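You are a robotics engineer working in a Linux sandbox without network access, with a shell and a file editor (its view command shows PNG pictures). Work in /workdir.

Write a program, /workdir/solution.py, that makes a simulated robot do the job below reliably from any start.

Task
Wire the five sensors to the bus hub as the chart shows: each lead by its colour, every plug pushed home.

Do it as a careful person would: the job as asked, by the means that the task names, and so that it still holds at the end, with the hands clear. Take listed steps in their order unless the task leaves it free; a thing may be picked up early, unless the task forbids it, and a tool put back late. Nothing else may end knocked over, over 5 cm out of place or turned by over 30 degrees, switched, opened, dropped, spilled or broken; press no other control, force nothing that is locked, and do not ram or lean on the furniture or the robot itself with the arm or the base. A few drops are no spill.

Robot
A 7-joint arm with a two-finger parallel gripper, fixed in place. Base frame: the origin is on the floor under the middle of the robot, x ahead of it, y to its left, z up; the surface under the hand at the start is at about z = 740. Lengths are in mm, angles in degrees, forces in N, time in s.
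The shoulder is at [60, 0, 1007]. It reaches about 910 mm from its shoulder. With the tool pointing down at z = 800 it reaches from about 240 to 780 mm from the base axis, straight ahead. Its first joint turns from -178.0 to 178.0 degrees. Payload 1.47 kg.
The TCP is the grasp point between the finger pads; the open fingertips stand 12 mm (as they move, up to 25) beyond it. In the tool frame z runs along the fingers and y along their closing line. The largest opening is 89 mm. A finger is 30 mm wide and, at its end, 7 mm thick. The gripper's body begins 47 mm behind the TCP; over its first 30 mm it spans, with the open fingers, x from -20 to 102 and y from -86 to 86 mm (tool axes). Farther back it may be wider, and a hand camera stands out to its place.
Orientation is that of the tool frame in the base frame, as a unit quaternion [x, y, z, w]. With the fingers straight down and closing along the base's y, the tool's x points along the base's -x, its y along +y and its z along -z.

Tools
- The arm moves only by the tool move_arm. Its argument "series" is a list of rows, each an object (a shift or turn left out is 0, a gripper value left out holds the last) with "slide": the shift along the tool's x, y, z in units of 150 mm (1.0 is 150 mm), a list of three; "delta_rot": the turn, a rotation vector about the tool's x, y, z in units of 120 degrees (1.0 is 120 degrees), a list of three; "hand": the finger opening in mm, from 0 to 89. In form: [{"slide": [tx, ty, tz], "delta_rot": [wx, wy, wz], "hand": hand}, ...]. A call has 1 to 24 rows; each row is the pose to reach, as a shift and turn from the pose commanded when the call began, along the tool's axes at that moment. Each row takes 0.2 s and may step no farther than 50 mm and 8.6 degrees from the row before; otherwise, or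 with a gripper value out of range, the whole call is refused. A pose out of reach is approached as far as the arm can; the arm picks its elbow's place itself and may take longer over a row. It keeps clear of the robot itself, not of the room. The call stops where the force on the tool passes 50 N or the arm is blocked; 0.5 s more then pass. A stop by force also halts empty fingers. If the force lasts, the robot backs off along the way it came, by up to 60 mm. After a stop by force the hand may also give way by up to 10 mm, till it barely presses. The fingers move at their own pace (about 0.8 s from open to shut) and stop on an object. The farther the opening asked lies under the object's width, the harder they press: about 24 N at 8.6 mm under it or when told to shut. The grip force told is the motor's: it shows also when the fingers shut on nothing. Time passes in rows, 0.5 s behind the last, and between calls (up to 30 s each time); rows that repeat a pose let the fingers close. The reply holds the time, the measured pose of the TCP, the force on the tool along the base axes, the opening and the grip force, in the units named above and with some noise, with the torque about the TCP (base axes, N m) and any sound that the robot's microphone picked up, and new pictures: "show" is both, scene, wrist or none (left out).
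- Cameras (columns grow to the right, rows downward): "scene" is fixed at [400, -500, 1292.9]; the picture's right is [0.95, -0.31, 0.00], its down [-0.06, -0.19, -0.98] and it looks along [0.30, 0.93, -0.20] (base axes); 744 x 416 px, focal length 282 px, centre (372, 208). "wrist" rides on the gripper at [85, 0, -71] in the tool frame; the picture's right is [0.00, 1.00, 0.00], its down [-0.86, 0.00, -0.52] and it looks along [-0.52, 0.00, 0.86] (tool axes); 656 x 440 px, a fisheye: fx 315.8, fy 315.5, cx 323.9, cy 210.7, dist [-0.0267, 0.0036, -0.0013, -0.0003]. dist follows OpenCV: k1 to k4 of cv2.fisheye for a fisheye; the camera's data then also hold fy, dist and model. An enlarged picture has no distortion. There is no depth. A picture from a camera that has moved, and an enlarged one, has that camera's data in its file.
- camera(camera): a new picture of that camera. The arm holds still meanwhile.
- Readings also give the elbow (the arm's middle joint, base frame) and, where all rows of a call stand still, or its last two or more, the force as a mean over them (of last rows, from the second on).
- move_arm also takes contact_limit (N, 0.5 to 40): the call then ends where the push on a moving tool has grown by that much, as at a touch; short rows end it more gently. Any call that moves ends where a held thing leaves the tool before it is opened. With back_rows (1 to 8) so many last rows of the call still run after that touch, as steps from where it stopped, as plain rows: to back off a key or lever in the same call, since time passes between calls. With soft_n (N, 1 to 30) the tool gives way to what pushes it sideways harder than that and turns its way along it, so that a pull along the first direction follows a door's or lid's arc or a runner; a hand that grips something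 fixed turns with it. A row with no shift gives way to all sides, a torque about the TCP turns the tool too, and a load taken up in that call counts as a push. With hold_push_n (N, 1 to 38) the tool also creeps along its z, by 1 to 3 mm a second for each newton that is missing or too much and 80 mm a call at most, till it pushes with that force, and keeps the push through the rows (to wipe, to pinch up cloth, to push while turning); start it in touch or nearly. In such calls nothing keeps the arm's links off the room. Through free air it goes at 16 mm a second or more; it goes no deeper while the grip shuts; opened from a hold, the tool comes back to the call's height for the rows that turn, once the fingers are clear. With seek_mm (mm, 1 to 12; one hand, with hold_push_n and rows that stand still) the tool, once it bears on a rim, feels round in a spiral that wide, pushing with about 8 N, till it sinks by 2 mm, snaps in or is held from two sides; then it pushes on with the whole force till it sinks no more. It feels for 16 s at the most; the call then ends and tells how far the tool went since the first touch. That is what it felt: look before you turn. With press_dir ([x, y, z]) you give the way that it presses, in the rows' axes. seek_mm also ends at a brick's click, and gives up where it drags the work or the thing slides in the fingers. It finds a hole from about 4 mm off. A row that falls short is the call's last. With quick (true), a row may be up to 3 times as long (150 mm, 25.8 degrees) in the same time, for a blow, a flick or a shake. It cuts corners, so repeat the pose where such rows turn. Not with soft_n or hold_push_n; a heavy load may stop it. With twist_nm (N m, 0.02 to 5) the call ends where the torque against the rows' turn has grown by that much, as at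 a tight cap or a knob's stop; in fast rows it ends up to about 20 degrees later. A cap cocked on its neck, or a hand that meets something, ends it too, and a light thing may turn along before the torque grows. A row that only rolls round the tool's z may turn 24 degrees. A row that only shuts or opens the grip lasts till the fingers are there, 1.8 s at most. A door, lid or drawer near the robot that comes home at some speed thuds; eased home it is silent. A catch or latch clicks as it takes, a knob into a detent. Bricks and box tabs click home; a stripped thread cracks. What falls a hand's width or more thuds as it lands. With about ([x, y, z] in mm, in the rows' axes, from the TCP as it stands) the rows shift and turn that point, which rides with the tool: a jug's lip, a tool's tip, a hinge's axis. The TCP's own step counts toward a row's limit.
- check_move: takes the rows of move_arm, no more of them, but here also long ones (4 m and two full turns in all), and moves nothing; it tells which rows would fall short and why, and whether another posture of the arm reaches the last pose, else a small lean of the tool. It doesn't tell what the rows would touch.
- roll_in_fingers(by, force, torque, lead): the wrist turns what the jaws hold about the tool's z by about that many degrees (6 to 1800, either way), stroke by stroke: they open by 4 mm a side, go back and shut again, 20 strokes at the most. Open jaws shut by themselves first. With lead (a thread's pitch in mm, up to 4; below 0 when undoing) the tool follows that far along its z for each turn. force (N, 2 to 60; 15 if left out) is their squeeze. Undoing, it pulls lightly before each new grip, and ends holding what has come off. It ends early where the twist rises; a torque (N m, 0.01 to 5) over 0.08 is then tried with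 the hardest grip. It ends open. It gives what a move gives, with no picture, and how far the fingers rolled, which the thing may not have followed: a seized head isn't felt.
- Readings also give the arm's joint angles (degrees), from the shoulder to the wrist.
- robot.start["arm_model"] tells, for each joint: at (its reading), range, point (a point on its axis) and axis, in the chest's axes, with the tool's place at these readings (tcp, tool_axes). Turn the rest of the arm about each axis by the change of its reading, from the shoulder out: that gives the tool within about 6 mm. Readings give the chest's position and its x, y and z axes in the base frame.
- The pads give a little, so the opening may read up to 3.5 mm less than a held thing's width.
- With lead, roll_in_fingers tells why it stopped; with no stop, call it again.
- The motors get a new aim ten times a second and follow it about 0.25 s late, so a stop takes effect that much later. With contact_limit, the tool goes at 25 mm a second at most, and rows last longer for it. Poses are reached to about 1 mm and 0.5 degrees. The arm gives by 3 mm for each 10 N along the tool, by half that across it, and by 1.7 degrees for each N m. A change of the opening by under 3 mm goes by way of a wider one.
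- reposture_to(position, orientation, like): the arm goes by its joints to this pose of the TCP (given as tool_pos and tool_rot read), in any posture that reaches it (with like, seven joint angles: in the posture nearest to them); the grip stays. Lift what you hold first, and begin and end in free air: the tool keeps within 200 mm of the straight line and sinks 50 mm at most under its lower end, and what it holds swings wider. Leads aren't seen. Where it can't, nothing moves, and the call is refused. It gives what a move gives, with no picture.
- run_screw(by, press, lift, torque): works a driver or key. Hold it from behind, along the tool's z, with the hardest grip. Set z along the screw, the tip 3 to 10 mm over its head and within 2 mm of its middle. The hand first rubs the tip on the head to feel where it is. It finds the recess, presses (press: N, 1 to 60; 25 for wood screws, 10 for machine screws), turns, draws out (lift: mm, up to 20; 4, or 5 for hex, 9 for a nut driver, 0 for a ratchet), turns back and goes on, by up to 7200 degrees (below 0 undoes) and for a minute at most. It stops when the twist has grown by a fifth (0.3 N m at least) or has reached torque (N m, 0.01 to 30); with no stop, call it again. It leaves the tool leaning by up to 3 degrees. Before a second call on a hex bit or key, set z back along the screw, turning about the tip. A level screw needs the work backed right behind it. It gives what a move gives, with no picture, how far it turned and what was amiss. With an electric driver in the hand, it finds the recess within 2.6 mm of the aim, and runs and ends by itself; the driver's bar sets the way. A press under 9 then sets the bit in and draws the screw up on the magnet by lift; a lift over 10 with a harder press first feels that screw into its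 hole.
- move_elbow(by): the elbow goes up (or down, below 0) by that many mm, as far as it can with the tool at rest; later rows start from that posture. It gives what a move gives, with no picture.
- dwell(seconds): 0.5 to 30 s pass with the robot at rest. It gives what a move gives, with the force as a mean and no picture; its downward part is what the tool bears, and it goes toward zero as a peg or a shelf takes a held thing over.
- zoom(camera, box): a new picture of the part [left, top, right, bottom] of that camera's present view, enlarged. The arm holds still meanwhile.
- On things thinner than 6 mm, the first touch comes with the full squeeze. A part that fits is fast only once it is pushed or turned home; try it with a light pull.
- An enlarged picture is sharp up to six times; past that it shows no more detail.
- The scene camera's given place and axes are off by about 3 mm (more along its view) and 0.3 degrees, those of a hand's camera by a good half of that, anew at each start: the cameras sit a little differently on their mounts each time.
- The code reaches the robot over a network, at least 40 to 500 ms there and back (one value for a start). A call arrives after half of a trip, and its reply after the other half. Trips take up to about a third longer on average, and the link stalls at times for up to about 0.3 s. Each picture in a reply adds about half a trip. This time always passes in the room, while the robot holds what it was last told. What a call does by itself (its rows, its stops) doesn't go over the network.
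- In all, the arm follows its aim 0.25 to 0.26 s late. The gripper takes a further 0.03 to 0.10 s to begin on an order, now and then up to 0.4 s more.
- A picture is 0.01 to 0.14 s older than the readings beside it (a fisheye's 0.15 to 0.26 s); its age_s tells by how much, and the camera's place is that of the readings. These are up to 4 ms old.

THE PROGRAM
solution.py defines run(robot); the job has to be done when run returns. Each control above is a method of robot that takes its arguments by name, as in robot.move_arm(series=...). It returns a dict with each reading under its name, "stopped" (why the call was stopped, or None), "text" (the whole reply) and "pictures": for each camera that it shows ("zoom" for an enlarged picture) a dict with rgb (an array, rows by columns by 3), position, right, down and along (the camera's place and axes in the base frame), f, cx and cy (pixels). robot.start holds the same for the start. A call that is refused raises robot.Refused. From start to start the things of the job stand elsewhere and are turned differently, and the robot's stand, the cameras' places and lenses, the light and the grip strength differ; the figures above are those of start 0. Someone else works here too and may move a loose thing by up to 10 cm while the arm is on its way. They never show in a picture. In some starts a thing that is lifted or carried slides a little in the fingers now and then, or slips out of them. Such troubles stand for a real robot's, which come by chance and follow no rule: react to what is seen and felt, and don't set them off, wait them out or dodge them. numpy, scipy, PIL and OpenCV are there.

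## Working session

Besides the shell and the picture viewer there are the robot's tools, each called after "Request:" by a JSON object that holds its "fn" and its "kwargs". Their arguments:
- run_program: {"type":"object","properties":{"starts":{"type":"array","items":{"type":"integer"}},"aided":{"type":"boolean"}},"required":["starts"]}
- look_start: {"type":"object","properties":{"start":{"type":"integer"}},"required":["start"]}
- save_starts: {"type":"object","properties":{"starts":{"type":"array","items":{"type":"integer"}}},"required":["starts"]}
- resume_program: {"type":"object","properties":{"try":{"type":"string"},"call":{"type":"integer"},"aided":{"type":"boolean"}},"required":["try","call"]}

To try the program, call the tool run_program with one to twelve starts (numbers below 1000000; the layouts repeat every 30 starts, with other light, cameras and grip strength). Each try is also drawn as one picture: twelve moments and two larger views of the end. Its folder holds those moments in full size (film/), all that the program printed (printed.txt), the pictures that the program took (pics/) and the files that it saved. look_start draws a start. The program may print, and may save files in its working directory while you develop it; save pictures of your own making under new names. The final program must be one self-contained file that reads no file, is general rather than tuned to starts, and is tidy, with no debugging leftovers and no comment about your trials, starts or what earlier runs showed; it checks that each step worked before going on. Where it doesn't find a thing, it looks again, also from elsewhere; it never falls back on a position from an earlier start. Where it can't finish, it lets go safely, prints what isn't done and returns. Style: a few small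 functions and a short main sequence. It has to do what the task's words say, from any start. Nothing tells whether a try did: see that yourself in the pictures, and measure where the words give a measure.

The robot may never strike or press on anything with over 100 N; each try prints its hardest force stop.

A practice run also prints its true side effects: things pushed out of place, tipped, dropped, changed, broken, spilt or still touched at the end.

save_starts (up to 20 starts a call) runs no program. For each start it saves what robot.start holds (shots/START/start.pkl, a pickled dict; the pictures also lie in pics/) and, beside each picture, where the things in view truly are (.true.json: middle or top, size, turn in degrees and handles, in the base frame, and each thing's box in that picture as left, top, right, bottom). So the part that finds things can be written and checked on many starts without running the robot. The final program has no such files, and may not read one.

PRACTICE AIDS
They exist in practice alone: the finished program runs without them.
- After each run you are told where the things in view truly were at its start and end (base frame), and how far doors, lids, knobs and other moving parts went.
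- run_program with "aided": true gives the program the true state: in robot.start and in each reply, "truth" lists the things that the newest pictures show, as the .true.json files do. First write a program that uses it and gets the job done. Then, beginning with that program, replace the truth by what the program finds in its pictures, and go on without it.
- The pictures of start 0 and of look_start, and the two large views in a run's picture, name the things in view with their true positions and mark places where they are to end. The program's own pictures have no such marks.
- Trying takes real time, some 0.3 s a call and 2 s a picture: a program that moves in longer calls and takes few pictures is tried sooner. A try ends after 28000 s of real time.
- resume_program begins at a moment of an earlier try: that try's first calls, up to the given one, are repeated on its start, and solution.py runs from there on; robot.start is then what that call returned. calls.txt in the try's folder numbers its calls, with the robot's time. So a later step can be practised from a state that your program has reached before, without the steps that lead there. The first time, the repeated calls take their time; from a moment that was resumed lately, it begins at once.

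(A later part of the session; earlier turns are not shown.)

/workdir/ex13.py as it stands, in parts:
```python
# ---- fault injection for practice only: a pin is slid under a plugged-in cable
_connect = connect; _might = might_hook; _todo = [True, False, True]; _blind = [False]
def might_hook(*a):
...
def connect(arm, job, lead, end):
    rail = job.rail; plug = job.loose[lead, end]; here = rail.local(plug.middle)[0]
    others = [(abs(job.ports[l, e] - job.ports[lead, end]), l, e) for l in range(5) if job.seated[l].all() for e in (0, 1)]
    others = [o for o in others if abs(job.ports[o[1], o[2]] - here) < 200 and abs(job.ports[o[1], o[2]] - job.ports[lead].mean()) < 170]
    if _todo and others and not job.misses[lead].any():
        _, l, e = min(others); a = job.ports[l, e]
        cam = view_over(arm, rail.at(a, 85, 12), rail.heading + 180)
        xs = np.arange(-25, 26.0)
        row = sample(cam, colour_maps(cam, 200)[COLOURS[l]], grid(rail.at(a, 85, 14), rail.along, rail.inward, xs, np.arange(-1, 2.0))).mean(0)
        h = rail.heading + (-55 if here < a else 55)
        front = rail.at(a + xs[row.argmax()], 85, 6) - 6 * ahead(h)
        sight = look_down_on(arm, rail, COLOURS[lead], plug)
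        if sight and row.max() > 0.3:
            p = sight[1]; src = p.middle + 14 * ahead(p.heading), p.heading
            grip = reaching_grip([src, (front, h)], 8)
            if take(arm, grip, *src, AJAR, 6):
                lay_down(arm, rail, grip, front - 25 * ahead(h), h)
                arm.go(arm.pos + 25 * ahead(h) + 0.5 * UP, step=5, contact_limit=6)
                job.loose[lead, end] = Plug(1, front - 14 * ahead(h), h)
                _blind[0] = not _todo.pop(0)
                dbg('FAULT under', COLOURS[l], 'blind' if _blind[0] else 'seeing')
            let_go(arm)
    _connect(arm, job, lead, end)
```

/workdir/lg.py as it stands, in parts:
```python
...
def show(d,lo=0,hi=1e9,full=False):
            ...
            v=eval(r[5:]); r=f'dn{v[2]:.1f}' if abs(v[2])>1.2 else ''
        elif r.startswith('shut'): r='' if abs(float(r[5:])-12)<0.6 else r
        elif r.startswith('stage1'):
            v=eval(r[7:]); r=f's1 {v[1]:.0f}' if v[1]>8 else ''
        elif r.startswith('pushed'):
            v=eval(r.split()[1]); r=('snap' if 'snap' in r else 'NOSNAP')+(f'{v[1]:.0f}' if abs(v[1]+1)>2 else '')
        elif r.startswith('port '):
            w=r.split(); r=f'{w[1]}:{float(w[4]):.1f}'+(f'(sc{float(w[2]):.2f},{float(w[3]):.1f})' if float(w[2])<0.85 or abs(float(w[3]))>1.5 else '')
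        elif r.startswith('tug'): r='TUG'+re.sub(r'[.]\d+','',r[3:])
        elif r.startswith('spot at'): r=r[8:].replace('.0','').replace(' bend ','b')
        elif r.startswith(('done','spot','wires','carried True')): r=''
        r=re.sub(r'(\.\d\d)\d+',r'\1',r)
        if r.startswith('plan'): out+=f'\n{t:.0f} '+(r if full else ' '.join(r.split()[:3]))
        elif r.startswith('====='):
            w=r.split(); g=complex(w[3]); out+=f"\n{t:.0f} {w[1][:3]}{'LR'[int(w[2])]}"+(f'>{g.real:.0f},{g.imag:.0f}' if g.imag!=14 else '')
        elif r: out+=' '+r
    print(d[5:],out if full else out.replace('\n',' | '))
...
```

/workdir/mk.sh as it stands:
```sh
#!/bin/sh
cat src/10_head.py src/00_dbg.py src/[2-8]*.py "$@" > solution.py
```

```bash
cd /workdir && sed -i "s/        elif r.startswith('tug')/        elif r.startswith('hook'): r=f'HOOK{float(r[5:]):.0f}' if float(r[5:])>15 else ''\n&/" lg.py && python lg.py 027_14 027_4 027_9 027_16 027_18 027_20 | sed 's/ | [0-9]* plan [0-9. ]*//g'
```

```text
027_start14  #6 rail [334.42,562.84,771.99,45.02,-1.03,-1.45,-0.44,-0.07,0.0,-0.18] 55 55 rms 0.17 #12| 48 greL>-265,315 #13 24 [182,313] 36b(166+317j)^ dn4.0 pinch 2.6 4.91 #19| 150 blaR #20 @[78,44]5^ snap #21 | 190 blaL #22 @[30,48]10^ snap #26| 234 yelL>233,315 #27 8 [243,260] -4b(241+260j)^ dn3.7 pinch 3.1 3.71 #33#35 FAULT under black seeing | 348 yelL #36 @[87,97]39 T69/17/11 HOOK46^ s1 11 seek snap #43 FAULT under black blind | 437 yelR #44 not there #49 D:99.0(sc0.00,0.0) | 457 yelR #50 @[164,86]14 T53/17/11 TUG [0,6,12,18,28,51,104,170,191,188,189,243] [188,80,6]^ dn3.6 pinch 2.3 4.91 #55 D:99.0(sc0.00,0.0) | 497 yelR #56 @[201,83]-12^ snap #60| 543 bluL>310,315 #61 2 [-6,217] 31b(-6+216j)^ dn3.9 pinch 2.9 3.81 <THUD> #68| 646 redL>-112,315 #69 5 [15,283] 17b(12+283j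)^ dn3.8 pinch 2.4 4.71 #76#78^ FAULT under yellow seeing | 773 redR #79 @[-41,98]-26 T25/22/3 HOOK53^ s1 11 seek snap #81 | 812 redL #82 @[-165,99]14 dn1.3^ snap #86| 856 greR #87 @[-207,136]4^ s1 14 seek snap #89 | 906 greL #90 @[-274,97]58^ s1 10 seek snap #94| 950 bluL #95 @[261,125]-4^^ snap #96 | 995 bluR #97 @[333,110]-65 T19/22/3^^ snap #98 B:-0.5 #99 1:-0.8 #100 2:-0.0 #101 D:-0.5 #102 A:-0.8 #103 3:-0.5 #104 4:-0.8 #105 E:-0.8 #106 5:-0.8 #107 C:-0.8
027_start4  #6 rail [442.44,456.2,772.23,45.01,0.23,0.07,-0.2,0.12,0.04,0.08] 57 57 rms 0.19 #12| 72 bluL>-265,315 #13 4 [-154,326] 10b(-153+326j)^ dn3.5 pinch 2.9 3.37 #17| 164 redL>-112,315 #18 18 [39,336] 23b(38+337j)^ dn3.6 pinch 3.2 3.37 #22| 256 blaL>42,315 #23 5 [-12,239] -6b(-15+238j)^ dn3.5 pinch 2.3 4.47 #27| 343 redL #28 @[-154,119]-9^^ snap #29 | 395 redR #30 @[-52,111]-17^ snap #34| 454 greL>-112,315 #35 9 [133,257] 5b(130+258j)^ dn3.7 pinch 2.4 4.57 #39| 547 blaR #40 @[85,125]1^ snap #41 | 594 blaL #42 @[4,115]33^ snap #46#48 FAULT under black seeing | 700 yelL #49 @[82,96]54 T30/22/11 HOOK71^ snap #52 FAULT under black blind | 795 yelR #53 not there #58 D:99.0(sc0.00,0.0) | 822 yelR #59 @[180,90]-4^^ seek NOSNAP5^ snap-3 #63| 908 bluL>310,315 #64 1 [-268,321] 0b(-269+321j)^ dn3.6 pinch 2.4 4.67 #68| 1016 greL>-265,315 #69 1 [-114,319] 0b(-115+320j)^ dn3.6 pinch 2.3 4.57 #73#75 FAULT under yellow seeing | 1156 greR #76 @[-38,96]-46 T69/17/3 HOOK68^ snap #78 | 1206 greL #79 @[-282,113]65^ snap #83| 1268 bluL #84 @[263,120]-6^ snap #85 | 1324 bluR #86 @[340,113]-67^ s1 12 seek snap #87 B:-1.0 #88 1:-0.8 #89 2:-0.5 #90 D:-0.5 #91 A:-0.5 #92 3:-0.5 #93 4:-1.0 #94 E:-0.8 #95 5:-0.8 #96 C:-1.0
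027_start9  #6 rail [442.74,454.91,771.78,45.01,-1.75,-1.92,-0.66,0.09,-0.25,-0.01] 52 52 rms 0.23 #12| 67 redL>-112,315 #13 6 [-16,283] 14b(-20+283j)^ dn4.1 pinch 2.4 5.02 #17| 155 redL #18 @[-141,109]-7^ snap #19 | 199 redR #20 @[-43,113]-25^ snap #24| 256 bluL>-112,315 #25 2 [-257,263] -7b(-257+263j)^ dn3.9 pinch 2.7 3.72 #29| 346 greL>-265,315 #30 8 [36,328] -18b(35+328j)^ dn3.9 pinch 2.1 4.92 #34| 445 blaR #35 @[99,50]-17^ snap #36 | 492 blaL #37 @[56,35]-1^ snap #41#43 FAULT under black seeing | 588 yelL #44 @[89,97]53 T38/17/11 HOOK50^^ snap #47 FAULT under black blind | 678 yelR #48 not there #53 D:99.0(sc0.00,-0.0) | 704 yelR #54 @[185,91]-10^ s1 10 seek NOSNAP1^ seek NOSNAP-4^ seek NOSNAP-4^ #59 D:99.0(sc0.00,-0.0) | 845 yelR #60 @[184,97]-11^ s1 11 seek NOSNAP4^ snap #64| 909 bluL>310,315 #65 33 [-131,319] -32b(-141+338j)^ dn4.0 pinch 2.4 4.92 #69#71^ FAULT under yellow seeing | 1054 greR #72 @[-35,96]-47 T38/17/3 HOOK65^ snap #74 | 1108 greL #75 @[-276,111]63^ snap #79| 1165 bluL #80 @[230,149]7^ s1 12 seek snap #81 | 1216 bluR #82 @[331,99]-62^ s1 11 seek snap-3 #83 B:-1.2 #84 1:-1.2 #85 2:-1.0 #86 D:-0.8 #87 A:-1.0 #88 3:-1.0 #89 4:-1.0 #90 E:-0.8 #91 5:-1.0 #92 C:-1.0
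027_start16  #6 rail [476.12,490.84,771.9,45.0,-1.47,1.27,1.5,-0.03,0.01,-0.13] 49 49 rms 0.21 #15| 68 bluL>-265,315 #16 6 [-138,318] 2b(-136+317j)^ dn4.0 pinch 2.9 3.8 #23| 163 redL #24 @[-133,73]-1 s1 8^ snap #25 | 204 redR #26 @[-85,73]-2^ s1 12 seek snap #33| 271 greL>-112,315 #34 5 [161,349] 15b(162+348j)^ dn3.7 pinch 3.3 3.6 #41| 371 blaR #42 @[67,120]3^ snap #43 | 414 blaL #44 @[18,113]41^ snap #51#53 dn1.4 FAULT under black seeing | 514 yelL #54 @[88,95]51 T41/17/11 HOOK46^ s1 12 seek NOSNAP2^ snap #57^ FAULT under black blind | 603 yelR #58 not there #66 D:99.0(sc0.00,0.0) | 630 yelR #67 @[169,97]20 sc0.66^ snap #74| 696 bluL>310,315 #75 1 [-260,323] 6b(-260+323j)^ dn3.9 pinch 2.4 4.9 #82| 804 greL>-265,315 #83 8 [-110,327] 9b(-113+322j)^ dn4.0 pinch 2.4 4.9 #90#92 FAULT under yellow seeing | 942 greR #93 @[-33,97]-46 HOOK64^ snap #99 | 996 greL #100 @[-280,109]62^ snap #104| 1042 bluL #105 @[260,117]-5^ snap #106 | 1088 bluR #107 @[341,112]-67^ snap #108 B:-0.8 #109 1:-0.8 #110 2:-0.2 #111 D:-0.2 #112 A:-0.5 #113 3:-0.5 #114 4:-0.5 #115 E:-1.0 #116 5:-0.5 #117 C:-0.8
027_start18  #6 rail [405.7,492.46,772.23,45.02,-0.36,-0.2,2.44,0.17,-0.05,-0.07] 54 54 rms 0.18 #12| 64 redL #13 @[-97,117]-20^^ snap #14 | 108 redR #15 @[-51,131]-33 T22/22/3^ s1 13 seek snap #19| 167 bluL>-112,315 #20 5 [-313,266] -12b(-315+266j)^ dn3.7 pinch 2.2 4.47 #24| 252 greL>-265,315 #25 13 [-3,367] -18b(-4+370j) <REACH> <SHORT> dn7.1 <REACH> <SHORT> pinch 0.1 7.07 #29| 293 greL>-265,315 #30 31 [-13,360] -53b(-2+370j) pinch 0.0 -9.03 #34| 337 greL>-265,315 #35 33 [-18,362] -68b(-3+374j) dn-2.1 pinch 2.2 -7.73 #39| 431 blaR #40 @[122,38]-2^ snap #41 | 472 blaL #42 @[74,37]1^ snap #46| 520 yelL>233,315 #47 10 [384,261] 35b(381+263j)^ dn3.7 pinch 2.9 3.57 #51#53 FAULT under black seeing | 650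 yelL #54 @[78,100]33 T46/17/3 dn-1.3 HOOK18^ s1 11 seek snap #57^ FAULT under black blind | 738 yelR #58 not there #63 D:99.0(sc0.00,0.0) | 761 yelR #64 @[159,85]1 T18/17/3^ snap #68| 816 bluL>310,315 #69 0 [-117,321] -3b(-117+321j)^ dn3.7 pinch 3.2 3.47 #73| 908 greL>-265,315 #74 2 [-244,315] 28b(-245+315j)^ dn3.6 pinch 2.7 4.57 #78#80^ FAULT under red seeing | 1026 greR #81 @[-92,96]-47 T31/22/11 HOOK57^ s1 13 seek snap #83 | 1077 greL #84 @[-314,126]68^ s1 12 seek snap #88| 1134 bluL #89 @[261,118]-6^ s1 12 seek snap #90 | 1183 bluR #91 @[341,109]-66 T22/22/3^ snap #92 B:0.0 #93 1:-0.8 #94 2:-0.5 #95 D:-0.5 #96 A:-0.8 #97 3:-0.5 #98 4:-0.8 #99 E:-0.5 #100 5:-1.2 #101 C:-1.0
027_start20  #6 rail [583.85,159.27,771.8,0.09,0.52,-0.88,1.24,-0.03,0.05,0.06] 55 55 rms 0.22 #15| 64 greL>-265,315 #16 76 [220,200] 107b(200+246j)^ dn4.0 pinch 3.3 4.9 #23| 176 yelL>310,315 #24 3 [124,211] -34b(125+211j)^ dn4.0 pinch 2.6 4.7 #31| 274 blaR #32 @[49,70]-9^ snap #33 | 321 blaL #34 @[6,58]20^ snap #41| 383 redL>-35,315 #42 30 [-87,230] 18b(-107+231j)^ dn4.0 pinch 2.7 5.1 #48| 468 bluL>157,315 #49 7 [-130,327] -2b(-127+329j)^ dn3.8 pinch 2.5 4.9 #55| 562 redL #56 @[-69,107]-6^ snap #57 | 608 redR #58 @[29,130]-47^ snap #64#66 FAULT under red seeing | 712 greR #67 @[-85,97]-32 T39/17/11 HOOK68^ snap #71 FAULT under red blind | 796 greL #72 @[-176,90]-16^ snap #76| 844 bluL>-265,315 #77 44 [189,304] 60b(164+318j)^ dn3.8 pinch 2.4 4.9 #81| 943 yelL>233,315 #82 24 [328,319] 21b(315+321j)^ dn3.9 pinch 2.8 5.1 #86#88 FAULT under black seeing | 1070 yelL #89 @[89,98]39 T52/17/11 HOOK60^ snap #90 | 1116 yelR #91 @[258,131]-66^ s1 10 seek snap #95| 1168 bluL>310,315 #96 1 [-299,314] -39b(-299+313j)^ dn3.9 pinch 2.7 4.1 #100| 1263 bluL #101 @[262,120]-4^ snap #102 | 1312 bluR #103 @[335,118]-64^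 snap #104 B:-1.2 #105 1:-1.0 #106 2:-0.8 #107 D:0.0 #108 A:-1.2 #109 3:-1.0 #110 4:-1.0 #111 E:-0.8 #112 5:-1.0 #113 C:-0.5
```

```bash
cd /workdir && cat lp.py; awk '$1>=704 && $1<=900 || ($2>=704 && $2<=900)' runs/027_start9/log.txt | grep -v 'pic\|SEEN\|plan' | cut -c1-210 | sed 's/ q \[[^]]*\]//' | head -60
```

```text
import pickle,cv2,numpy as np,sys,glob
def pics(d):
    out=[]
    with open(d+'/pics.pkl','rb') as f:
        while True:
            try: p=pickle.load(f)
            except EOFError: break
            p['rgb']=cv2.imdecode(np.frombuffer(p.pop('png'),np.uint8),1); p['n']=len(out); out.append(p)
    return out
def tag(p):
    im=p['rgb'][:,:,::-1].copy(); cv2.putText(im,f"{p['n']} t{p['t']:.0f}",(4,im.shape[0]-8),0,0.8,(0,255,255),2); return im
if __name__=='__main__':
    from mont import mont
    ims=[]
    for a in sys.argv[3:]:
        d,ns=a.split(':'); P=pics(glob.glob('runs/'+d.replace('_','_start'))[0])
        ims+=[tag(P[int(n)]) for n in ns.split(',')]
    mont(ims,int(sys.argv[1]),'v/a.png',float(sys.argv[2]))
      . 704.2 [530.7, 231.8, 874.6] F [0.0, 0.3, 0.1] o 22.2 
704 port D 0.0 -0.0 99.0
704 ===== yellow 1 14j
      . 708.6 [452.2, 219.6, 859.2] F [0.7, -0.6, 0.3] o 22.2 
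      . 710.0 [452.3, 219.7, 858.9] F [-0.2, -0.1, 0.3] o 22.2 
710 trouble 6.0 22.0 3 score 0.9800000190734863 at [185.07, 91.66] -10.01
      . 712.1 [504.7, 256.2, 815.5] F [-0.6, 1.0, -0.1] o 22.2 
      . 713.3 [503.4, 255.6, 818.5] F [-0.3, -0.9, -0.8] o 22.2 
      . 714.6 [504.3, 255.8, 817.3] F [0.3, 0.7, -0.4] o 22.2 
      . 717.0 [503.3, 255.0, 784.4] F [0.1, 0.9, 0.3] o 22.2 
      . 718.2 [503.2, 255.9, 783.3] F [-0.1, 0.0, -0.7] o 22.2 
      . 720.5 [504.2, 256.5, 767.6] F [0.4, 1.2, -0.5] o 22.2 
720 down [0.36, 0.76, 0.1]
      . 722.1 [504.3, 256.5, 767.8] F [0.2, 0.3, 0.0] o 12.0 
722 shut 12.0
722 hook 0.0
      . 725.7 [502.3, 254.9, 830.1] F [-0.5, 0.3, 0.3] o 12.0 
      . 729.1 [564.0, 262.1, 830.0] F [1.0, 0.0, -0.3] o 12.0 
      . 730.3 [562.2, 264.2, 830.1] F [0.7, -0.9, -0.3] o 12.0 
      . 731.5 [562.1, 263.3, 829.8] F [0.0, 0.0, 0.5] o 12.0 
      . 734.1 [562.0, 263.4, 792.9] F [0.4, -0.5, -0.4] o 12.0 
      . 735.5 [567.0, 267.6, 794.5] F [0.5, 0.0, -0.4] o 12.0 
      . 737.0 [570.7, 272.2, 792.9] F [0.0, 0.5, 0.2] o 12.0 
      . 738.8 [577.0, 279.5, 794.8] F [-1.1, 1.0, 1.5] o 12.0 ['stopped in row 5: the force on the tool changed by as much as was asked; the commanded pose now lies on the ro']
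739 stage1 [-1.11, 9.86, 1.0]
      . 756.6 [581.5, 287.3, 796.9] F [-5.6, -5.8, 0.7] o 12.0 ['the tool went since the first touch: [1.2, 4.6, 2.1]']
757 seek
      . 757.9 [581.4, 287.3, 796.8] F [-4.2, -8.5, -1.0] o 12.0 
758 pushed [216.92, 1.23, 35.0] 
      . 759.8 [581.3, 287.2, 796.6] F [-0.2, -0.2, -0.1] o 16.0 
      . 761.0 [584.0, 289.8, 797.0] F [-2.3, -6.2, 0.4] o 16.5 
      . 762.6 [585.2, 288.3, 797.1] F [-4.0, -7.0, 1.4] o 12.1 
      . 764.5 [585.4, 288.6, 797.5] F [-1.1, 0.3, 0.9] o 12.1 ['stopped in row 4: the force on the tool changed by as much as was asked; the commanded pose now lies on the ro']
      . 781.7 [586.5, 290.4, 799.3] F [-5.4, -6.4, 0.0] o 12.1 ['the tool went since the first touch: [0.9, 1.7, 1.8]', 'stopped in row 3: it sank and bears again, or is held from
782 seek
      . 783.0 [586.4, 290.3, 799.2] F [2.5, 1.9, -1.9] o 12.1 
783 pushed [218.0, -4.43, 37.4] 
      . 784.4 [585.8, 289.1, 799.3] F [0.5, 0.2, -0.3] o 16.2 
      . 785.7 [586.8, 287.0, 793.5] F [-1.7, -1.7, 0.9] o 16.2 
      . 787.1 [585.8, 288.3, 793.7] F [-2.7, -1.4, 0.5] o 12.0 
      . 788.8 [586.0, 288.6, 794.0] F [-0.1, -1.6, 0.0] o 12.0 ['stopped in row 4: the force on the tool changed by as much as was asked; the commanded pose now lies on the ro']
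      . 806.5 [586.9, 289.7, 795.5] F [-5.7, -6.1, 0.2] o 12.0 ['the tool went since the first touch: [1.0, 1.1, 1.6]', 'stopped in row 3: it sank and bears again, or is held from
806 seek
      . 807.7 [586.8, 289.7, 795.4] F [1.8, 1.8, -0.8] o 12.0 
808 pushed [218.71, -4.29, 33.6] 
      . 810.2 [563.3, 266.7, 796.1] F [0.4, 0.5, -0.4] o 12.0 
      . 812.5 [563.9, 266.1, 829.5] F [0.8, -0.9, 0.1] o 12.0 
      . 815.9 [504.0, 256.7, 829.5] F [-0.6, -0.6, 0.4] o 12.0 
      . 819.0 [504.2, 256.6, 780.3] F [-0.3, 1.6, -0.6] o 12.0 
      . 821.1 [504.3, 256.6, 767.8] F [0.8, 0.5, -0.2] o 12.0 ['stopped in row 6: the force on the tool changed by as much as was asked; the commanded pose now lies on the ro']
      . 822.5 [504.3, 256.5, 767.8] F [0.0, -0.1, -0.1] o 22.0 
      . 824.4 [506.3, 256.1, 828.2] F [-0.3, 0.1, -0.6] o 22.0 
      . 826.6 [463.8, 221.8, 999.2] F [0.2, 0.2, -0.5] o 22.0 
      . 828.0 [463.9, 221.8, 999.2] F [-0.1, -0.1, 0.1] o 22.0 
      . 831.4 [258.3, 427.2, 999.1] F [-0.1, -0.1, -0.5] o 22.0 
      . 832.7 [258.5, 426.8, 999.0] F [-0.0, -0.1, -0.0] o 22.0 
      . 835.2 [159.4, 327.8, 998.8] F [-0.7, -0.5, -0.1] o 22.0 
      . 836.5 [159.5, 327.7, 998.7] F [0.0, -0.3, 0.0] o 22.0 
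      . 839.9 [364.9, 122.6, 999.6] F [0.2, -0.2, 0.7] o 22.0 
      . 841.3 [364.8, 122.6, 999.5] F [-0.3, 0.1, 0.0] o 22.0 
```

```bash
cd /workdir && sed -i 's/_todo = \[True, False, True\]/_todo = [False, False, False]/; s/and not job.misses\[lead\].any():/and not job.misses[lead].any() and not job.seated[lead].any():/' ex13.py && ./mk.sh ex13.py && python -c "import solution"
```

```text
(no output)
```

Request:
{"fn": "run_program", "kwargs": {"starts": [14,4,9,16,18,20]}}

```text
start 14: the program ran to its end; ended at 1476 s after 856 calls; force stops 0; side effects: none; picture: runs/028_start14/film.png
truly, at the start (base frame, mm): red lead middle [84.0, 485.0, 742.0]; red plug middle [201.0, 540.0, 746.0], turned -75.0 degrees; red plug middle [214.0, 494.0, 746.0], turned -75.0 degrees; yellow lead middle [402.0, 250.0, 742.0]; yellow plug middle [501.0, 330.0, 746.0], turned -61.0 degrees; yellow plug middle [528.0, 289.0, 746.0], turned -64.0 degrees; green lead middle [295.0, 282.0, 742.0]; green plug middle [366.0, 394.0, 746.0], turned -34.0 degrees; green plug middle [392.0, 361.0, 746.0], turned -45.0 degrees; blue lead middle [197.0, 500.0, 742.0]; blue plug middle [192.0, 630.0, 746.0], turned -9.0 degrees; blue plug middle [240.0, 623.0, 746.0], turned -8.0 degrees; black lead middle [264.0, 397.0, 742.0]; black plug middle [327.0, 511.0, 746.0], turned -40.0 degrees; black plug middle [364.0, 480.0, 746.0], turned -40.0 degrees
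truly, at the end (base frame, mm): red lead middle [171.0, 545.0, 751.0]; red plug middle [225.0, 663.0, 772.0], turned -45.0 degrees; red plug middle [281.0, 606.0, 772.0], turned -45.0 degrees; yellow lead middle [323.0, 421.0, 766.0]; yellow plug middle [306.0, 582.0, 772.0], turned -45.0 degrees; yellow plug middle [486.0, 402.0, 772.0], turned -45.0 degrees; green lead middle [172.0, 553.0, 757.0]; green plug middle [175.0, 713.0, 772.0], turned -45.0 degrees; green plug middle [331.0, 557.0, 772.0], turned -45.0 degrees; blue lead middle [369.0, 366.0, 756.0]; blue plug middle [356.0, 532.0, 772.0], turned -45.0 degrees; blue plug middle [536.0, 352.0, 772.0], turned -45.0 degrees; black lead middle [315.0, 491.0, 763.0]; black plug middle [380.0, 508.0, 772.0], turned -46.0 degrees; black plug middle [437.0, 451.0, 772.0], turned -45.0 degrees
The red lead didn't get to its lane at this attempt.
The green plug for port 3 didn't go in at this attempt.
All ten plugs are home.

start 4: the program ran to its end; ended at 1943 s after 798 calls; force stops 0; side effects: none; picture: runs/028_start4/film.png
truly, at the start (base frame, mm): red lead middle [267.0, 273.0, 742.0]; red plug middle [298.0, 399.0, 746.0], turned -25.0 degrees; red plug middle [342.0, 378.0, 746.0], turned -25.0 degrees; yellow lead middle [529.0, 132.0, 742.0]; yellow plug middle [604.0, 238.0, 746.0], turned -46.0 degrees; yellow plug middle [638.0, 204.0, 746.0], turned -46.0 degrees; green lead middle [420.0, 241.0, 742.0]; green plug middle [498.0, 345.0, 746.0], turned -47.0 degrees; green plug middle [530.0, 310.0, 746.0], turned -47.0 degrees; blue lead middle [156.0, 406.0, 742.0]; blue plug middle [211.0, 523.0, 746.0], turned -36.0 degrees; blue plug middle [250.0, 495.0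, 746.0], turned -36.0 degrees; black lead middle [337.0, 342.0, 743.0]; black plug middle [419.0, 441.0, 746.0], turned -52.0 degrees; black plug middle [449.0, 403.0, 746.0], turned -52.0 degrees; orange brush block middle [81.0, 612.0, 777.0], turned -45.0 degrees
truly, at the end (base frame, mm): red lead middle [273.0, 439.0, 752.0]; red plug middle [331.0, 557.0, 772.0], turned -45.0 degrees; red plug middle [387.0, 501.0, 772.0], turned -45.0 degrees; yellow lead middle [445.0, 324.0, 763.0]; yellow plug middle [412.0, 475.0, 772.0], turned -45.0 degrees; yellow plug middle [593.0, 296.0, 772.0], turned -45.0 degrees; green lead middle [277.0, 448.0, 755.0]; green plug middle [281.0, 606.0, 772.0], turned -45.0 degrees; green plug middle [437.0, 451.0, 772.0], turned -45.0 degrees; blue lead middle [474.0, 261.0, 754.0]; blue plug middle [461.0, 426.0, 772.0], turned -45.0 degrees; blue plug middle [642.0, 246.0, 772.0], turned -45.0 degrees; black lead middle [425.0, 385.0, 768.0]; black plug middle [486.0, 402.0, 772.0], turned -46.0 degrees; black plug middle [543.0, 345.0, 772.0], turned -45.0 degrees
The green plug for port 3 didn't go in at this attempt.
The blue plug for port 4 didn't go in at this attempt.
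All ten plugs are home.

start 9: the program ran to its end; ended at 1450 s after 676 calls; force stops 0; side effects: none; picture: runs/028_start9/film.png
truly, at the start (base frame, mm): red lead middle [279.0, 343.0, 742.0]; red plug middle [332.0, 464.0, 746.0], turned -32.0 degrees; red plug middle [366.0, 434.0, 746.0], turned -35.0 degrees; yellow lead middle [467.0, 204.0, 742.0]; yellow plug middle [566.0, 289.0, 746.0], turned -60.0 degrees; yellow plug middle [590.0, 247.0, 746.0], turned -60.0 degrees; green lead middle [320.0, 231.0, 742.0]; green plug middle [431.0, 298.0, 746.0], turned -69.0 degrees; green plug middle [448.0, 253.0, 746.0], turned -69.0 degrees; blue lead middle [144.0, 507.0, 742.0]; blue plug middle [226.0, 607.0, 746.0], turned -50.0 degrees; blue plug middle [257.0, 571.0, 746.0], turned -50.0 degrees; black lead middle [359.0, 311.0, 743.0]; black plug middle [460.0, 395.0, 746.0], turned -58.0 degrees; black plug middle [481.0, 352.0, 746.0], turned -66.0 degrees; orange brush block middle [81.0, 612.0, 777.0], turned -45.0 degrees
truly, at the end (base frame, mm): red lead middle [278.0, 437.0, 751.0]; red plug middle [331.0, 557.0, 772.0], turned -45.0 degrees; red plug middle [387.0, 501.0, 772.0], turned -45.0 degrees; yellow lead middle [426.0, 311.0, 753.0]; yellow plug middle [412.0, 476.0, 772.0], turned -45.0 degrees; yellow plug middle [592.0, 295.0, 772.0], turned -45.0 degrees; green lead middle [280.0, 445.0, 757.0]; green plug middle [281.0, 607.0, 772.0], turned -45.0 degrees; green plug middle [437.0, 451.0, 772.0], turned -45.0 degrees; blue lead middle [474.0, 260.0, 756.0]; blue plug middle [462.0, 426.0, 772.0], turned -45.0 degrees; blue plug middle [642.0, 246.0, 772.0], turned -45.0 degrees; black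 lead middle [418.0, 371.0, 760.0]; black plug middle [486.0, 402.0, 772.0], turned -45.0 degrees; black plug middle [543.0, 345.0, 772.0], turned -45.0 degrees
The yellow plug for port 2 didn't go in at this attempt.
The green plug for port 3 didn't go in at this attempt.
The green plug for port 3 didn't go in at this attempt.
All ten plugs are home.

start 16: the program ran to its end; ended at 1565 s after 849 calls; force stops 0; side effects: none; picture: runs/028_start16/film.png
truly, at the start (base frame, mm): red lead middle [258.0, 436.0, 744.0]; red plug middle [336.0, 539.0, 746.0], turned -47.0 degrees; red plug middle [369.0, 504.0, 746.0], turned -46.0 degrees; yellow lead middle [532.0, 151.0, 742.0]; yellow plug middle [568.0, 275.0, 746.0], turned -26.0 degrees; yellow plug middle [611.0, 254.0, 746.0], turned -26.0 degrees; green lead middle [400.0, 202.0, 742.0]; green plug middle [462.0, 316.0, 746.0], turned -39.0 degrees; green plug middle [500.0, 286.0, 746.0], turned -39.0 degrees; blue lead middle [201.0, 439.0, 742.0]; blue plug middle [241.0, 566.0, 746.0], turned -27.0 degrees; blue plug middle [275.0, 540.0, 746.0], turned -29.0 degrees; black lead middle [341.0, 286.0, 742.0]; black plug middle [409.0, 396.0, 746.0], turned -42.0 degrees; black plug middle [445.0, 364.0, 746.0], turned -42.0 degrees
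truly, at the end (base frame, mm): red lead middle [309.0, 473.0, 753.0]; red plug middle [366.0, 592.0, 772.0], turned -45.0 degrees; red plug middle [423.0, 536.0, 772.0], turned -45.0 degrees; yellow lead middle [484.0, 390.0, 758.0]; yellow plug middle [445.0, 509.0, 772.0], turned -45.0 degrees; yellow plug middle [628.0, 331.0, 772.0], turned -45.0 degrees; green lead middle [313.0, 483.0, 757.0]; green plug middle [317.0, 642.0, 772.0], turned -45.0 degrees; green plug middle [472.0, 486.0, 772.0], turned -45.0 degrees; blue lead middle [510.0, 294.0, 754.0]; blue plug middle [495.0, 460.0, 772.0], turned -46.0 degrees; blue plug middle [677.0, 281.0, 772.0], turned -45.0 degrees; black lead middle [484.0, 444.0, 765.0]; black plug middle [522.0, 437.0, 772.0], turned -45.0 degrees; black plug middle [578.0, 380.0, 772.0], turned -46.0 degrees
The blue plug for port 4 didn't go in at this attempt.
The yellow plug for port 2 didn't go in at this attempt.
All ten plugs are home.

start 18: the program ran to its end; ended at 1404 s after 748 calls; force stops 0; side effects: none; picture: runs/028_start18/film.png
truly, at the start (base frame, mm): red lead middle [155.0, 404.0, 742.0]; red plug middle [261.0, 479.0, 746.0], turned -65.0 degrees; red plug middle [281.0, 436.0, 746.0], turned -65.0 degrees; yellow lead middle [525.0, 119.0, 742.0]; yellow plug middle [550.0, 247.0, 746.0], turned -22.0 degrees; yellow plug middle [595.0, 229.0, 746.0], turned -22.0 degrees; green lead middle [225.0, 276.0, 742.0]; green plug middle [322.0, 362.0, 746.0], turned -59.0 degrees; green plug middle [347.0, 320.0, 746.0], turned -59.0 degrees; blue lead middle [79.0, 559.0, 742.0]; blue plug middle [189.0, 628.0, 746.0], turned -68.0 degrees; blue plug middle [206.0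, 584.0, 746.0], turned -68.0 degrees; black lead middle [342.0, 346.0, 743.0]; black plug middle [436.0, 416.0, 746.0], turned -46.0 degrees; black plug middle [470.0, 382.0, 746.0], turned -46.0 degrees
truly, at the end (base frame, mm): red lead middle [236.0, 474.0, 754.0]; red plug middle [296.0, 593.0, 772.0], turned -45.0 degrees; red plug middle [352.0, 536.0, 772.0], turned -45.0 degrees; yellow lead middle [390.0, 344.0, 755.0]; yellow plug middle [377.0, 511.0, 772.0], turned -45.0 degrees; yellow plug middle [557.0, 331.0, 772.0], turned -45.0 degrees; green lead middle [242.0, 483.0, 758.0]; green plug middle [246.0, 642.0, 772.0], turned -44.0 degrees; green plug middle [402.0, 486.0, 772.0], turned -45.0 degrees; blue lead middle [439.0, 295.0, 756.0]; blue plug middle [426.0, 462.0, 772.0], turned -45.0 degrees; blue plug middle [607.0, 281.0, 772.0], turned -45.0 degrees; black lead middle [372.0, 352.0, 753.0]; black plug middle [451.0, 437.0, 772.0], turned -45.0 degrees; black plug middle [508.0, 380.0, 772.0], turned -46.0 degrees
The green lead didn't get to its lane at this attempt.
The green lead didn't get to its lane at this attempt.
The green lead didn't get to its lane at this attempt.
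The green lead didn't get to its lane at this attempt.
The green lead didn't get to its lane at this attempt.
The yellow plug for port 2 didn't go in at this attempt.
All ten plugs are home.

start 20: the program ran to its end; ended at 1850 s after 859 calls; force stops 0; side effects: none; picture: runs/028_start20/film.png
truly, at the start (base frame, mm): red lead middle [436.0, 249.0, 746.0]; red plug middle [565.0, 244.0, 746.0], turned -105.0 degrees; red plug middle [553.0, 197.0, 746.0], turned -105.0 degrees; yellow lead middle [412.0, -67.0, 743.0]; yellow plug middle [542.0, -85.0, 746.0], turned -107.0 degrees; yellow plug middle [525.0, -130.0, 746.0], turned -109.0 degrees; green lead middle [428.0, -24.0, 743.0]; green plug middle [549.0, 26.0, 746.0], turned -74.0 degrees; green plug middle [553.0, -8.0, 746.0], turned -74.0 degrees; blue lead middle [346.0, 293.0, 742.0]; blue plug middle [471.0, 330.0, 746.0], turned -84.0 degrees; blue plug middle [476.0, 282.0, 746.0], turned -84.0 degrees; black lead middle [399.0, 154.0, 742.0]; black plug middle [529.0, 156.0, 746.0], turned -100.0 degrees; black plug middle [521.0, 109.0, 746.0], turned -100.0 degrees
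truly, at the end (base frame, mm): red lead middle [453.0, 274.0, 758.0]; red plug middle [578.0, 310.0, 772.0], turned -90.0 degrees; red plug middle [578.0, 230.0, 772.0], turned -90.0 degrees; yellow lead middle [470.0, 64.0, 753.0]; yellow plug middle [578.0, 195.0, 772.0], turned -90.0 degrees; yellow plug middle [578.0, -60.0, 772.0], turned -90.0 degrees; green lead middle [504.0, 258.0, 774.0]; green plug middle [578.0, 380.0, 772.0], turned -90.0 degrees; green plug middle [577.0, 160.0, 772.0], turned -90.0 degrees; blue lead middle [469.0, 0.0, 757.0]; blue plug middle [578.0, 125.0, 772.0], turned -90.0 degrees; blue plug middle [578.0, -130.0, 772.0], turned -90.0 degrees; black lead middle [453.0, 55.0, 760.0]; black plug middle [578.0, 90.0, 772.0], turned -90.0 degrees; black plug middle [578.0, 10.0, 772.0], turned -90.0 degrees
The yellow plug for port 2 didn't go in at this attempt.
The yellow plug for port 2 didn't go in at this attempt.
The yellow plug for port 2 didn't go in at this attempt.
All ten plugs are home.
```

```bash
cd /workdir && python lg.py 028_16 028_14 028_4 028_9 028_18 028_20 | sed 's/ | [0-9]* plan [0-9. ]*//g'
```

```text
028_start16  #6 rail [476.15,490.76,772.29,44.95,-1.25,1.63,1.15,-0.04,0.06,-0.14] 48 48 rms 0.2 #15| 70 bluL>-265,315 #16 5 [-131,317] 19b(-134+318j)^ dn3.3 pinch 2.3 4.51 #23| 163 redL #24 @[-133,73]-1^ s1 13 seek snap #25 | 206 redR #26 @[-85,73]-2^ snap #33| 266 greL>-112,315 #34 3 [162,348] 18b(163+349j)^ dn3.5 pinch 2.0 4.71 #41| 368 blaR #42 @[67,119]3^ snap #43 | 413 blaL #44 @[19,113]41^ snap #51#53^ FAULT under black blind | 516 yelL #54 @[89,97]52 T40/17/11 HOOK49^^ seek NOSNAP^ snap-4 #55 | 576 yelR #56 @[248,72]-59^^ snap #63| 632 bluL>310,315 #64 4 [-269,322] -8b(-272+321j)^ dn3.3 pinch 2.9 4.61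 #68| 731 greL>-265,315 #69 0 [-118,322] -5b(-118+322j)^ dn3.4 pinch 3.0 4.21 #75#77 FAULT under yellow blind | 862 greR #78 @[-36,95]-46 T18/17/3 HOOK70^ s1 13 seek NOSNAP2^ snap #80 | 913 greL #81 @[-310,115]68^ snap #85#87 | 973 bluL #88 @[261,118]-6^ seek NOSNAP2^ seek NOSNAP^ seek NOSNAP^ #93 4:99.0(sc0.00,-0.0) #94 E:99.0(sc0.00,-0.0)| 1116 bluL #95 @[260,121]-11^ snap2 #96 | 1161 bluR #97 @[321,115]-62^ snap #98 B:-0.2 #99 1:-0.8 #100 2:2.8(sc0.70,0.5)^ seek NOSNAP <POP>^ s1 13 seek NOSNAP^ seek NOSNAP NOSNAP #101 D:-1.0 #102 A:-0.5 #103 3:6.8 dn-1.3^ seek NOSNAP4 <POP>^ s1 16 seek snap2 #104 4:1.5 #105 E:-1.0 #106 5:-0.8(sc0.69,-0.0) #107 C:-0.5 #114 | 1361 yelL refused #115 not there #123 2:3.5(sc0.71,1.0)^ seek NOSNAP2^ s1 13 seek NOSNAP4^ seek snap #128 B:-0.2 #129 1:-0.8 #130 2:1.8(sc0.74,1.5)^ seek NOSNAP <POP>^ s1 11 seek NOSNAP^ snap2 #131 D:-0.5 #132 A:-0.2 #133 3:-0.0 #134 4:1.5 #135 E:-1.0 #136 5:-0.5(sc0.73,-0.0) #137 C:-0.8
028_start14  #6 rail [334.42,562.89,772.09,45.0,-0.89,-1.31,-0.32,-0.09,0.02,-0.18] 55 55 rms 0.15 #12| 51 greL>-265,315 #13 12 [170,317] 9b(167+316j)^ dn3.6 pinch 2.9 4.71 #19| 149 blaR #20 @[78,44]5^ snap #21 | 188 blaL #22 @[30,48]10^ snap #28| 239 yelL>233,315 #29 4 [242,260] -8b(241+260j)^ dn3.6 pinch 2.9 4.01 #35#37 FAULT under black blind | 364 yelL #38 @[87,97]38 T74/17/11 HOOK45^ s1 11 seek NOSNAP^ snap #39 | 408 yelR #40 @[273,110]-68^^ snap2 #46| 459 bluL>310,315 #47 0 [-3,214] 39b(-3+214j)^ dn3.9 pinch 2.6 4.61 #53| 556 redL>-112,315 #54 6 [3,287] -2b(6+286j)^ dn6.2 pinch 0.2 6.41 #60| 603 redL>-112,315 #61 23 [19,290] 40b(6+295j)^ dn3.8 pinch 3.1 3.71 #67#69 FAULT under yellow blind | 727 redL #70 @[-39,97]-52 T38/17/3 HOOK78^ s1 13 seek snap #71 | 765 redR #72 @[-26,132]-34 T29/22/3^ s1 14 seek snap #78#80 FAULT under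 yellow blind | 866 greR #81 @[-38,96]-45 T102/17/3 HOOK74^ s1 13 seek snap #83 | 908 greL #84 @[-290,108]63^ s1 10 seek snap #88| 956 bluL #89 @[275,114]-4^ snap #90 | 1001 bluR #91 @[341,114]-69 T21/22/3^ snap #92 B:-0.8 #93 1:-0.2 #94 2:3.0^ seek NOSNAP <POP>^ seek NOSNAP1^ seek NOSNAP-4 #95 D:-0.2 #96 A:-0.2 #97 3:-0.2 #98 4:4.0^ seek NOSNAP4 <POP>^ s1 10 seek snap4 #99 E:-0.8 #100 5:-0.5 #101 C:-0.5 #109 2:2.2^ snap #114 B:-0.2 #115 1:-0.2 #116 2:-0.2 #117 D:0.0 #118 A:-0.2 #119 3:2.2^ dn2.7^ seek NOSNAP2 #120 4:-0.8 #121 E:-0.5 #122 5:-0.2 #123 C:-0.8 #130 | 1335 greR #131 @[-0,23]-3 T70/17/3 sc0.84^ dn27.7 #139 3:0.2 shut 13.0^ seek NOSNAP <POP>^ s1 13 seek snap #144 B:-0.5 #145 1:-0.5 #146 2:-0.2 #147 D:-0.2 #148 A:-0.5 #149 3:-0.2 #150 4:-1.0 #151 E:-0.8 #152 5:-0.5(sc0.84,0.0) #153 C:-0.8
028_start4  #6 rail [442.43,456.23,772.03,45.03,0.3,-0.09,-0.11,0.14,0.06,0.08] 56 56 rms 0.19 #12| 74 bluL>-265,315 #13 5 [-153,325] 10b(-155+327j)^ dn3.7 pinch 3.0 4.17 #17| 168 redL>-112,315 #18 23 [47,330] 47b(39+336j)^ dn3.8 pinch 2.7 4.17 #22| 260 blaL>42,315 #23 5 [-8,239] -15b(-5+239j)^ dn3.9 pinch 2.2 4.67 #27| 347 redL #28 @[-139,104]-5^ s1 11 seek snap #29 | 398 redR #30 @[-41,123]-27^ snap #34| 460 greL>-112,315 #35 11 [128,257] -10b(130+258j)^ dn3.8 pinch 2.6 3.57 #39| 555 greL>-112,315 #40 22 [-10,318] 13b(-6+317j)^ dn3.7 pinch 2.6 4.67 #44| 643 blaR #45 @[77,120]2^ snap #46 | 693 blaL #47 @[0,119]35^ snap #51#53 FAULT under black blind | 798 yelL #54 @[82,97]55 T31/22/11 dn1.4 HOOK70^ s1 13 seek snap #55 | 845 yelR #56 @[276,52]-64^ snap #60| 905 bluL>310,315 #61 3 [-265,323] 0b(-267+324j)^ dn3.8 pinch 2.5 4.57 #65| 1013 greL>-265,315 #66 2 [-113,328] 1b(-113+329j)^ dn3.7 pinch 2.8 4.57 #72#74^ FAULT under yellow blind | 1166 greR #75 @[-35,96]-45 T41/17/3 HOOK73^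 s1 12 seek NOSNAP3^ seek NOSNAP2^ seek NOSNAP1 #80 A:99.0(sc0.00,0.0) #81 3:99.0(sc0.00,-0.0)| 1305 greL>-265,315 #82 2 [-146,283] 4b(-147+284j)^ dn3.9 pinch 2.7 4.67 #86#88 | 1406 greR #89 @[-210,124]6^ snap #91 | 1459 greL #92 @[-294,123]63^ snap #96#98 | 1528 bluL #99 @[270,114]-7^ s1 8^ seek NOSNAP^ seek NOSNAP NOSNAP #107 4:1.8^ snap #108 E:99.0(sc0.00,0.0) #112 | 1702 bluR #113 @[346,115]-72^ s1 11 seek snap #114 B:-0.5 #115 1:-0.8 #116 2:4.8^ seek NOSNAP <POP>^^ snap1 #117 D:-0.5 #118 A:-0.5 #119 3:3.8(sc0.84,-0.0)^ seek NOSNAP2 <POP>^^ s1 17 seek snap3 #120 4:-0.0 #121 E:-0.5 #122 5:99.0(sc0.65,-0.5)^ seek NOSNAP <POP>^ s1 11 seek snap #123 C:-0.8
028_start9  #6 rail [442.96,454.93,771.46,44.97,-1.46,-2.28,-0.27,0.14,-0.2,-0.02] 53 53 rms 0.2 #12| 68 redL>-112,315 #13 5 [-22,284] -1b(-20+284j)^ dn4.6 pinch 2.4 5.64 #17| 154 redL #18 @[-154,119]-9^ snap #19 | 198 redR #20 @[-55,106]-18^ snap #24| 260 bluL>-112,315 #25 6 [-260,263] -12b(-257+263j)^ dn4.5 pinch 2.7 5.34 #29| 346 greL>-265,315 #30 8 [34,327] -26b(35+329j)^ dn4.3 pinch 3.5 4.34 #34| 445 blaR #35 @[98,51]-17^ s1 10 seek snap #36 | 491 blaL #37 @[56,35]-1^ snap #41#43 FAULT under black blind | 591 yelL #44 @[90,95]53 T34/17/11 HOOK50^ <SLIP> seek NOSNAP-6 #49 2:5.0 <SLIP> seek snap #50 D:99.0(sc0.00,0.0) #54 | 714 yelR #55 @[243,48]-49^ s1 10 seek snap #59| 766 bluL>310,315 #60 6 [-105,322] 8b(-103+321j)^ dn4.2 pinch 2.0 5.24 #64#66^ FAULT under yellow blind | 909 greR #67 @[-34,95]-43 T168/17/3^ dn8.2 #72 A:99.0(sc0.00,-0.0) #73 3:99.0(sc0.00,-0.0)| 950 greL>-265,315 #74 3 [-161,271] 17b(-163+271j)^ dn4.4 pinch 3.2 4.34 #78#80^ FAULT under yellow blind | 1076 greR #81 @[-29,95]-46 T172/17/3^ dn8.2 #86 A:99.0(sc0.00,-0.0) #87 3:99.0(sc0.00,-0.0)| 1117 greL>-265,315 #88 0 [-161,270] 16b(-161+270j)^ dn4.3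 pinch 3.1 5.24 #92| 1202 greR #93 @[-207,126]6^ s1 11 seek snap #95 | 1260 greL #96 @[-283,107]62^ snap #100| 1318 bluL #101 @[268,113]-7^ snap #102 | 1369 bluR #103 @[348,115]-71 T24/22/3^ s1 10 seek snap-3 #104 B:-0.5 #105 1:-0.5 #106 2:-0.2 #107 D:-0.5 #108 A:-0.8 #109 3:-0.8 #110 4:-1.0 #111 E:-0.8 #112 5:-1.0 #113 C:-0.8
028_start18  #6 rail [405.67,492.49,772.3,45.03,-0.38,-0.12,2.3,0.17,-0.04,-0.07] 53 53 rms 0.18 #12| 65 redL #13 @[-97,117]-20^^ snap #14 | 108 redR #15 @[-51,130]-35 T16/22/3 dn1.3^ s1 13 seek snap #19| 167 bluL>-112,315 #20 6 [-316,265] -21b(-318+265j)^ dn3.6 pinch 2.3 4.3 #24| 252 greL>-265,315 #25 8 [-2,367] -15b(-1+367j) <REACH> <SHORT> dn7.0 <REACH> <SHORT> pinch 0.0 8.0 #29| 295 greL>-265,315 #30 25 [10,368] 14b(-6+367j) <REACH> <SHORT> dn7.2 <REACH> <SHORT> pinch 0.3 8.2 #34| 341 greL>-265,315 #35 35 [-16,355] -69b(-4+369j)^ dn5.7 pinch 0.0 6.0 #39| 389 greL>-265,315 #40 6 [-5,367] -13b(-7+366j) <REACH> <SHORT> pinch 0.0 0.4 #44| 437 greL>-265,315 #45 31 [12,367] 39b(-6+375j) <REACH> <SHORT> dn8.0 <REACH> <SHORT> pinch 0.0 8.1 #49| 483 greL>-265,315 #50 37 [-23,358] -72b(-8+374j) pinch 2.6 -9.0 #54| 580 blaR #55 @[121,38]-2^ snap #56 | 620 blaL #57 @[74,38]1^ snap #61| 670 yelL>233,315 #62 5 [379,263] 20b(380+263j)^ dn3.6 pinch 2.5 4.4 #66#68^ FAULT under black blind | 795 yelL #69 not there #74 2:99.0(sc0.00,0.0) #75 D:99.0(sc0.00,-0.0)| 822 yelL>233,315 #76 2 [179,295] -14b(179+296j)^ dn3.5 pinch 2.2 5.1 #80#82 FAULT under black blind | 942 yelL #83 @[81,101]32 T83/17/3^ s1 11 seek snap #84 | 983 yelR #85 @[266,107]-64^ snap2 #89| 1035 bluL>310,315 #90 2 [-117,320] -5b(-118+320j)^ dn3.7 pinch 2.9 3.7 #94#96 FAULT under red blind | 1170 greR #97 @[-90,95]-43 T31/22/11 HOOK60^ snap #99 | 1213 greL #100 @[-292,159]78^ s1 10 seek snap #104|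 1273 bluL #105 @[258,124]-8^ snap #106 | 1322 bluR #107 @[335,108]-64^ s1 14 seek snap #108 B:-1.0 #109 1:-0.5 #110 2:-0.5 #111 D:-0.8 #112 A:-0.8 #113 3:-0.5 #114 4:-0.8 #115 E:-0.8 #116 5:-1.0 #117 C:-0.8
028_start20  #6 rail [583.74,159.27,772.05,0.08,0.54,-0.84,1.05,-0.01,0.05,0.03] 56 56 rms 0.25 #15| 64 greL>-265,315 #16 75 [220,200] 107b(202+246j)^ dn3.9 pinch 3.1 4.65 #23| 174 yelL>310,315 #24 4 [128,213] -31b(126+212j)^ dn3.8 pinch 2.4 5.05 #31| 270 blaR #32 @[50,70]-10^ s1 10 seek snap #33 | 317 blaL #34 @[6,59]20^ snap #41| 376 redL>-35,315 #42 29 [-86,229] 20b(-105+230j)^ dn3.9 pinch 2.8 4.85 #48| 460 bluL>157,315 #49 4 [-127,327] 5b(-128+328j)^ dn3.6 pinch 2.6 4.65 #55| 555 redL #56 @[-63,108]-10^ snap #57 | 600 redR #58 @[27,129]-45^ snap #64#66 FAULT under red blind | 698 greR #67 @[-84,98]-32 T42/17/11 HOOK61^ s1 11 seek snap #69 | 744 greL #70 @[-258,107]54^ snap #74| 794 bluL>-265,315 #75 45 [128,307] -59b(155+320j)^ dn3.8 pinch 3.3 3.75 #79| 886 yelL>233,315 #80 23 [325,318] 19b(310+319j)^ dn3.8 pinch 2.2 4.85 #84#86^ FAULT under green blind | 1005 yelL #87 @[3,96]52 HOOK65^ s1 12 seek NOSNAP2^ seek NOSNAP2^ seek NOSNAP^ #92 2:99.0(sc0.00,0.0) #93 D:99.0(sc0.00,0.0)| 1120 yelL>233,315 #94 2 [122,279] -3b(122+280j)^ dn3.8 pinch 3.2 3.65 #98#100 | 1207 yelL #101 @[183,120]-6^ seek NOSNAP^ seek NOSNAP^ seek NOSNAP^ #106 2:99.0(sc0.00,0.0) #107 D:99.0(sc0.00,0.0)| 1345 yelL #108 @[183,121]-17^ seek NOSNAP^ seek NOSNAP-4 seek NOSNAP^ #113 2:99.0(sc0.00,0.0) #114 D:99.0(sc0.00,0.0)| 1499 yelL #115 @[182,123]-27^ s1 11 seek snap #116 | 1546 yelR #117 @[232,131]-55 dn1.3^ snap #121| 1597 bluL>310,315 #122 2 [-232,317] 34b(-232+315j)^ dn3.6 pinch 3.3 3.65 #126#128^ FAULT under black blind | 1732 bluL #129 @[171,100]31 T87/17/3^ snap #130 | 1779 bluR #131 @[359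,110]-72 s1 8^ snap #132 B:-1.2 #133 1:-1.0 #134 2:-0.8(sc0.84,0.5) #135 D:-0.5 #136 A:-1.5 #137 3:-0.8 #138 4:-1.5 #139 E:-1.0 #140 5:-1.0 #141 C:-1.0
```

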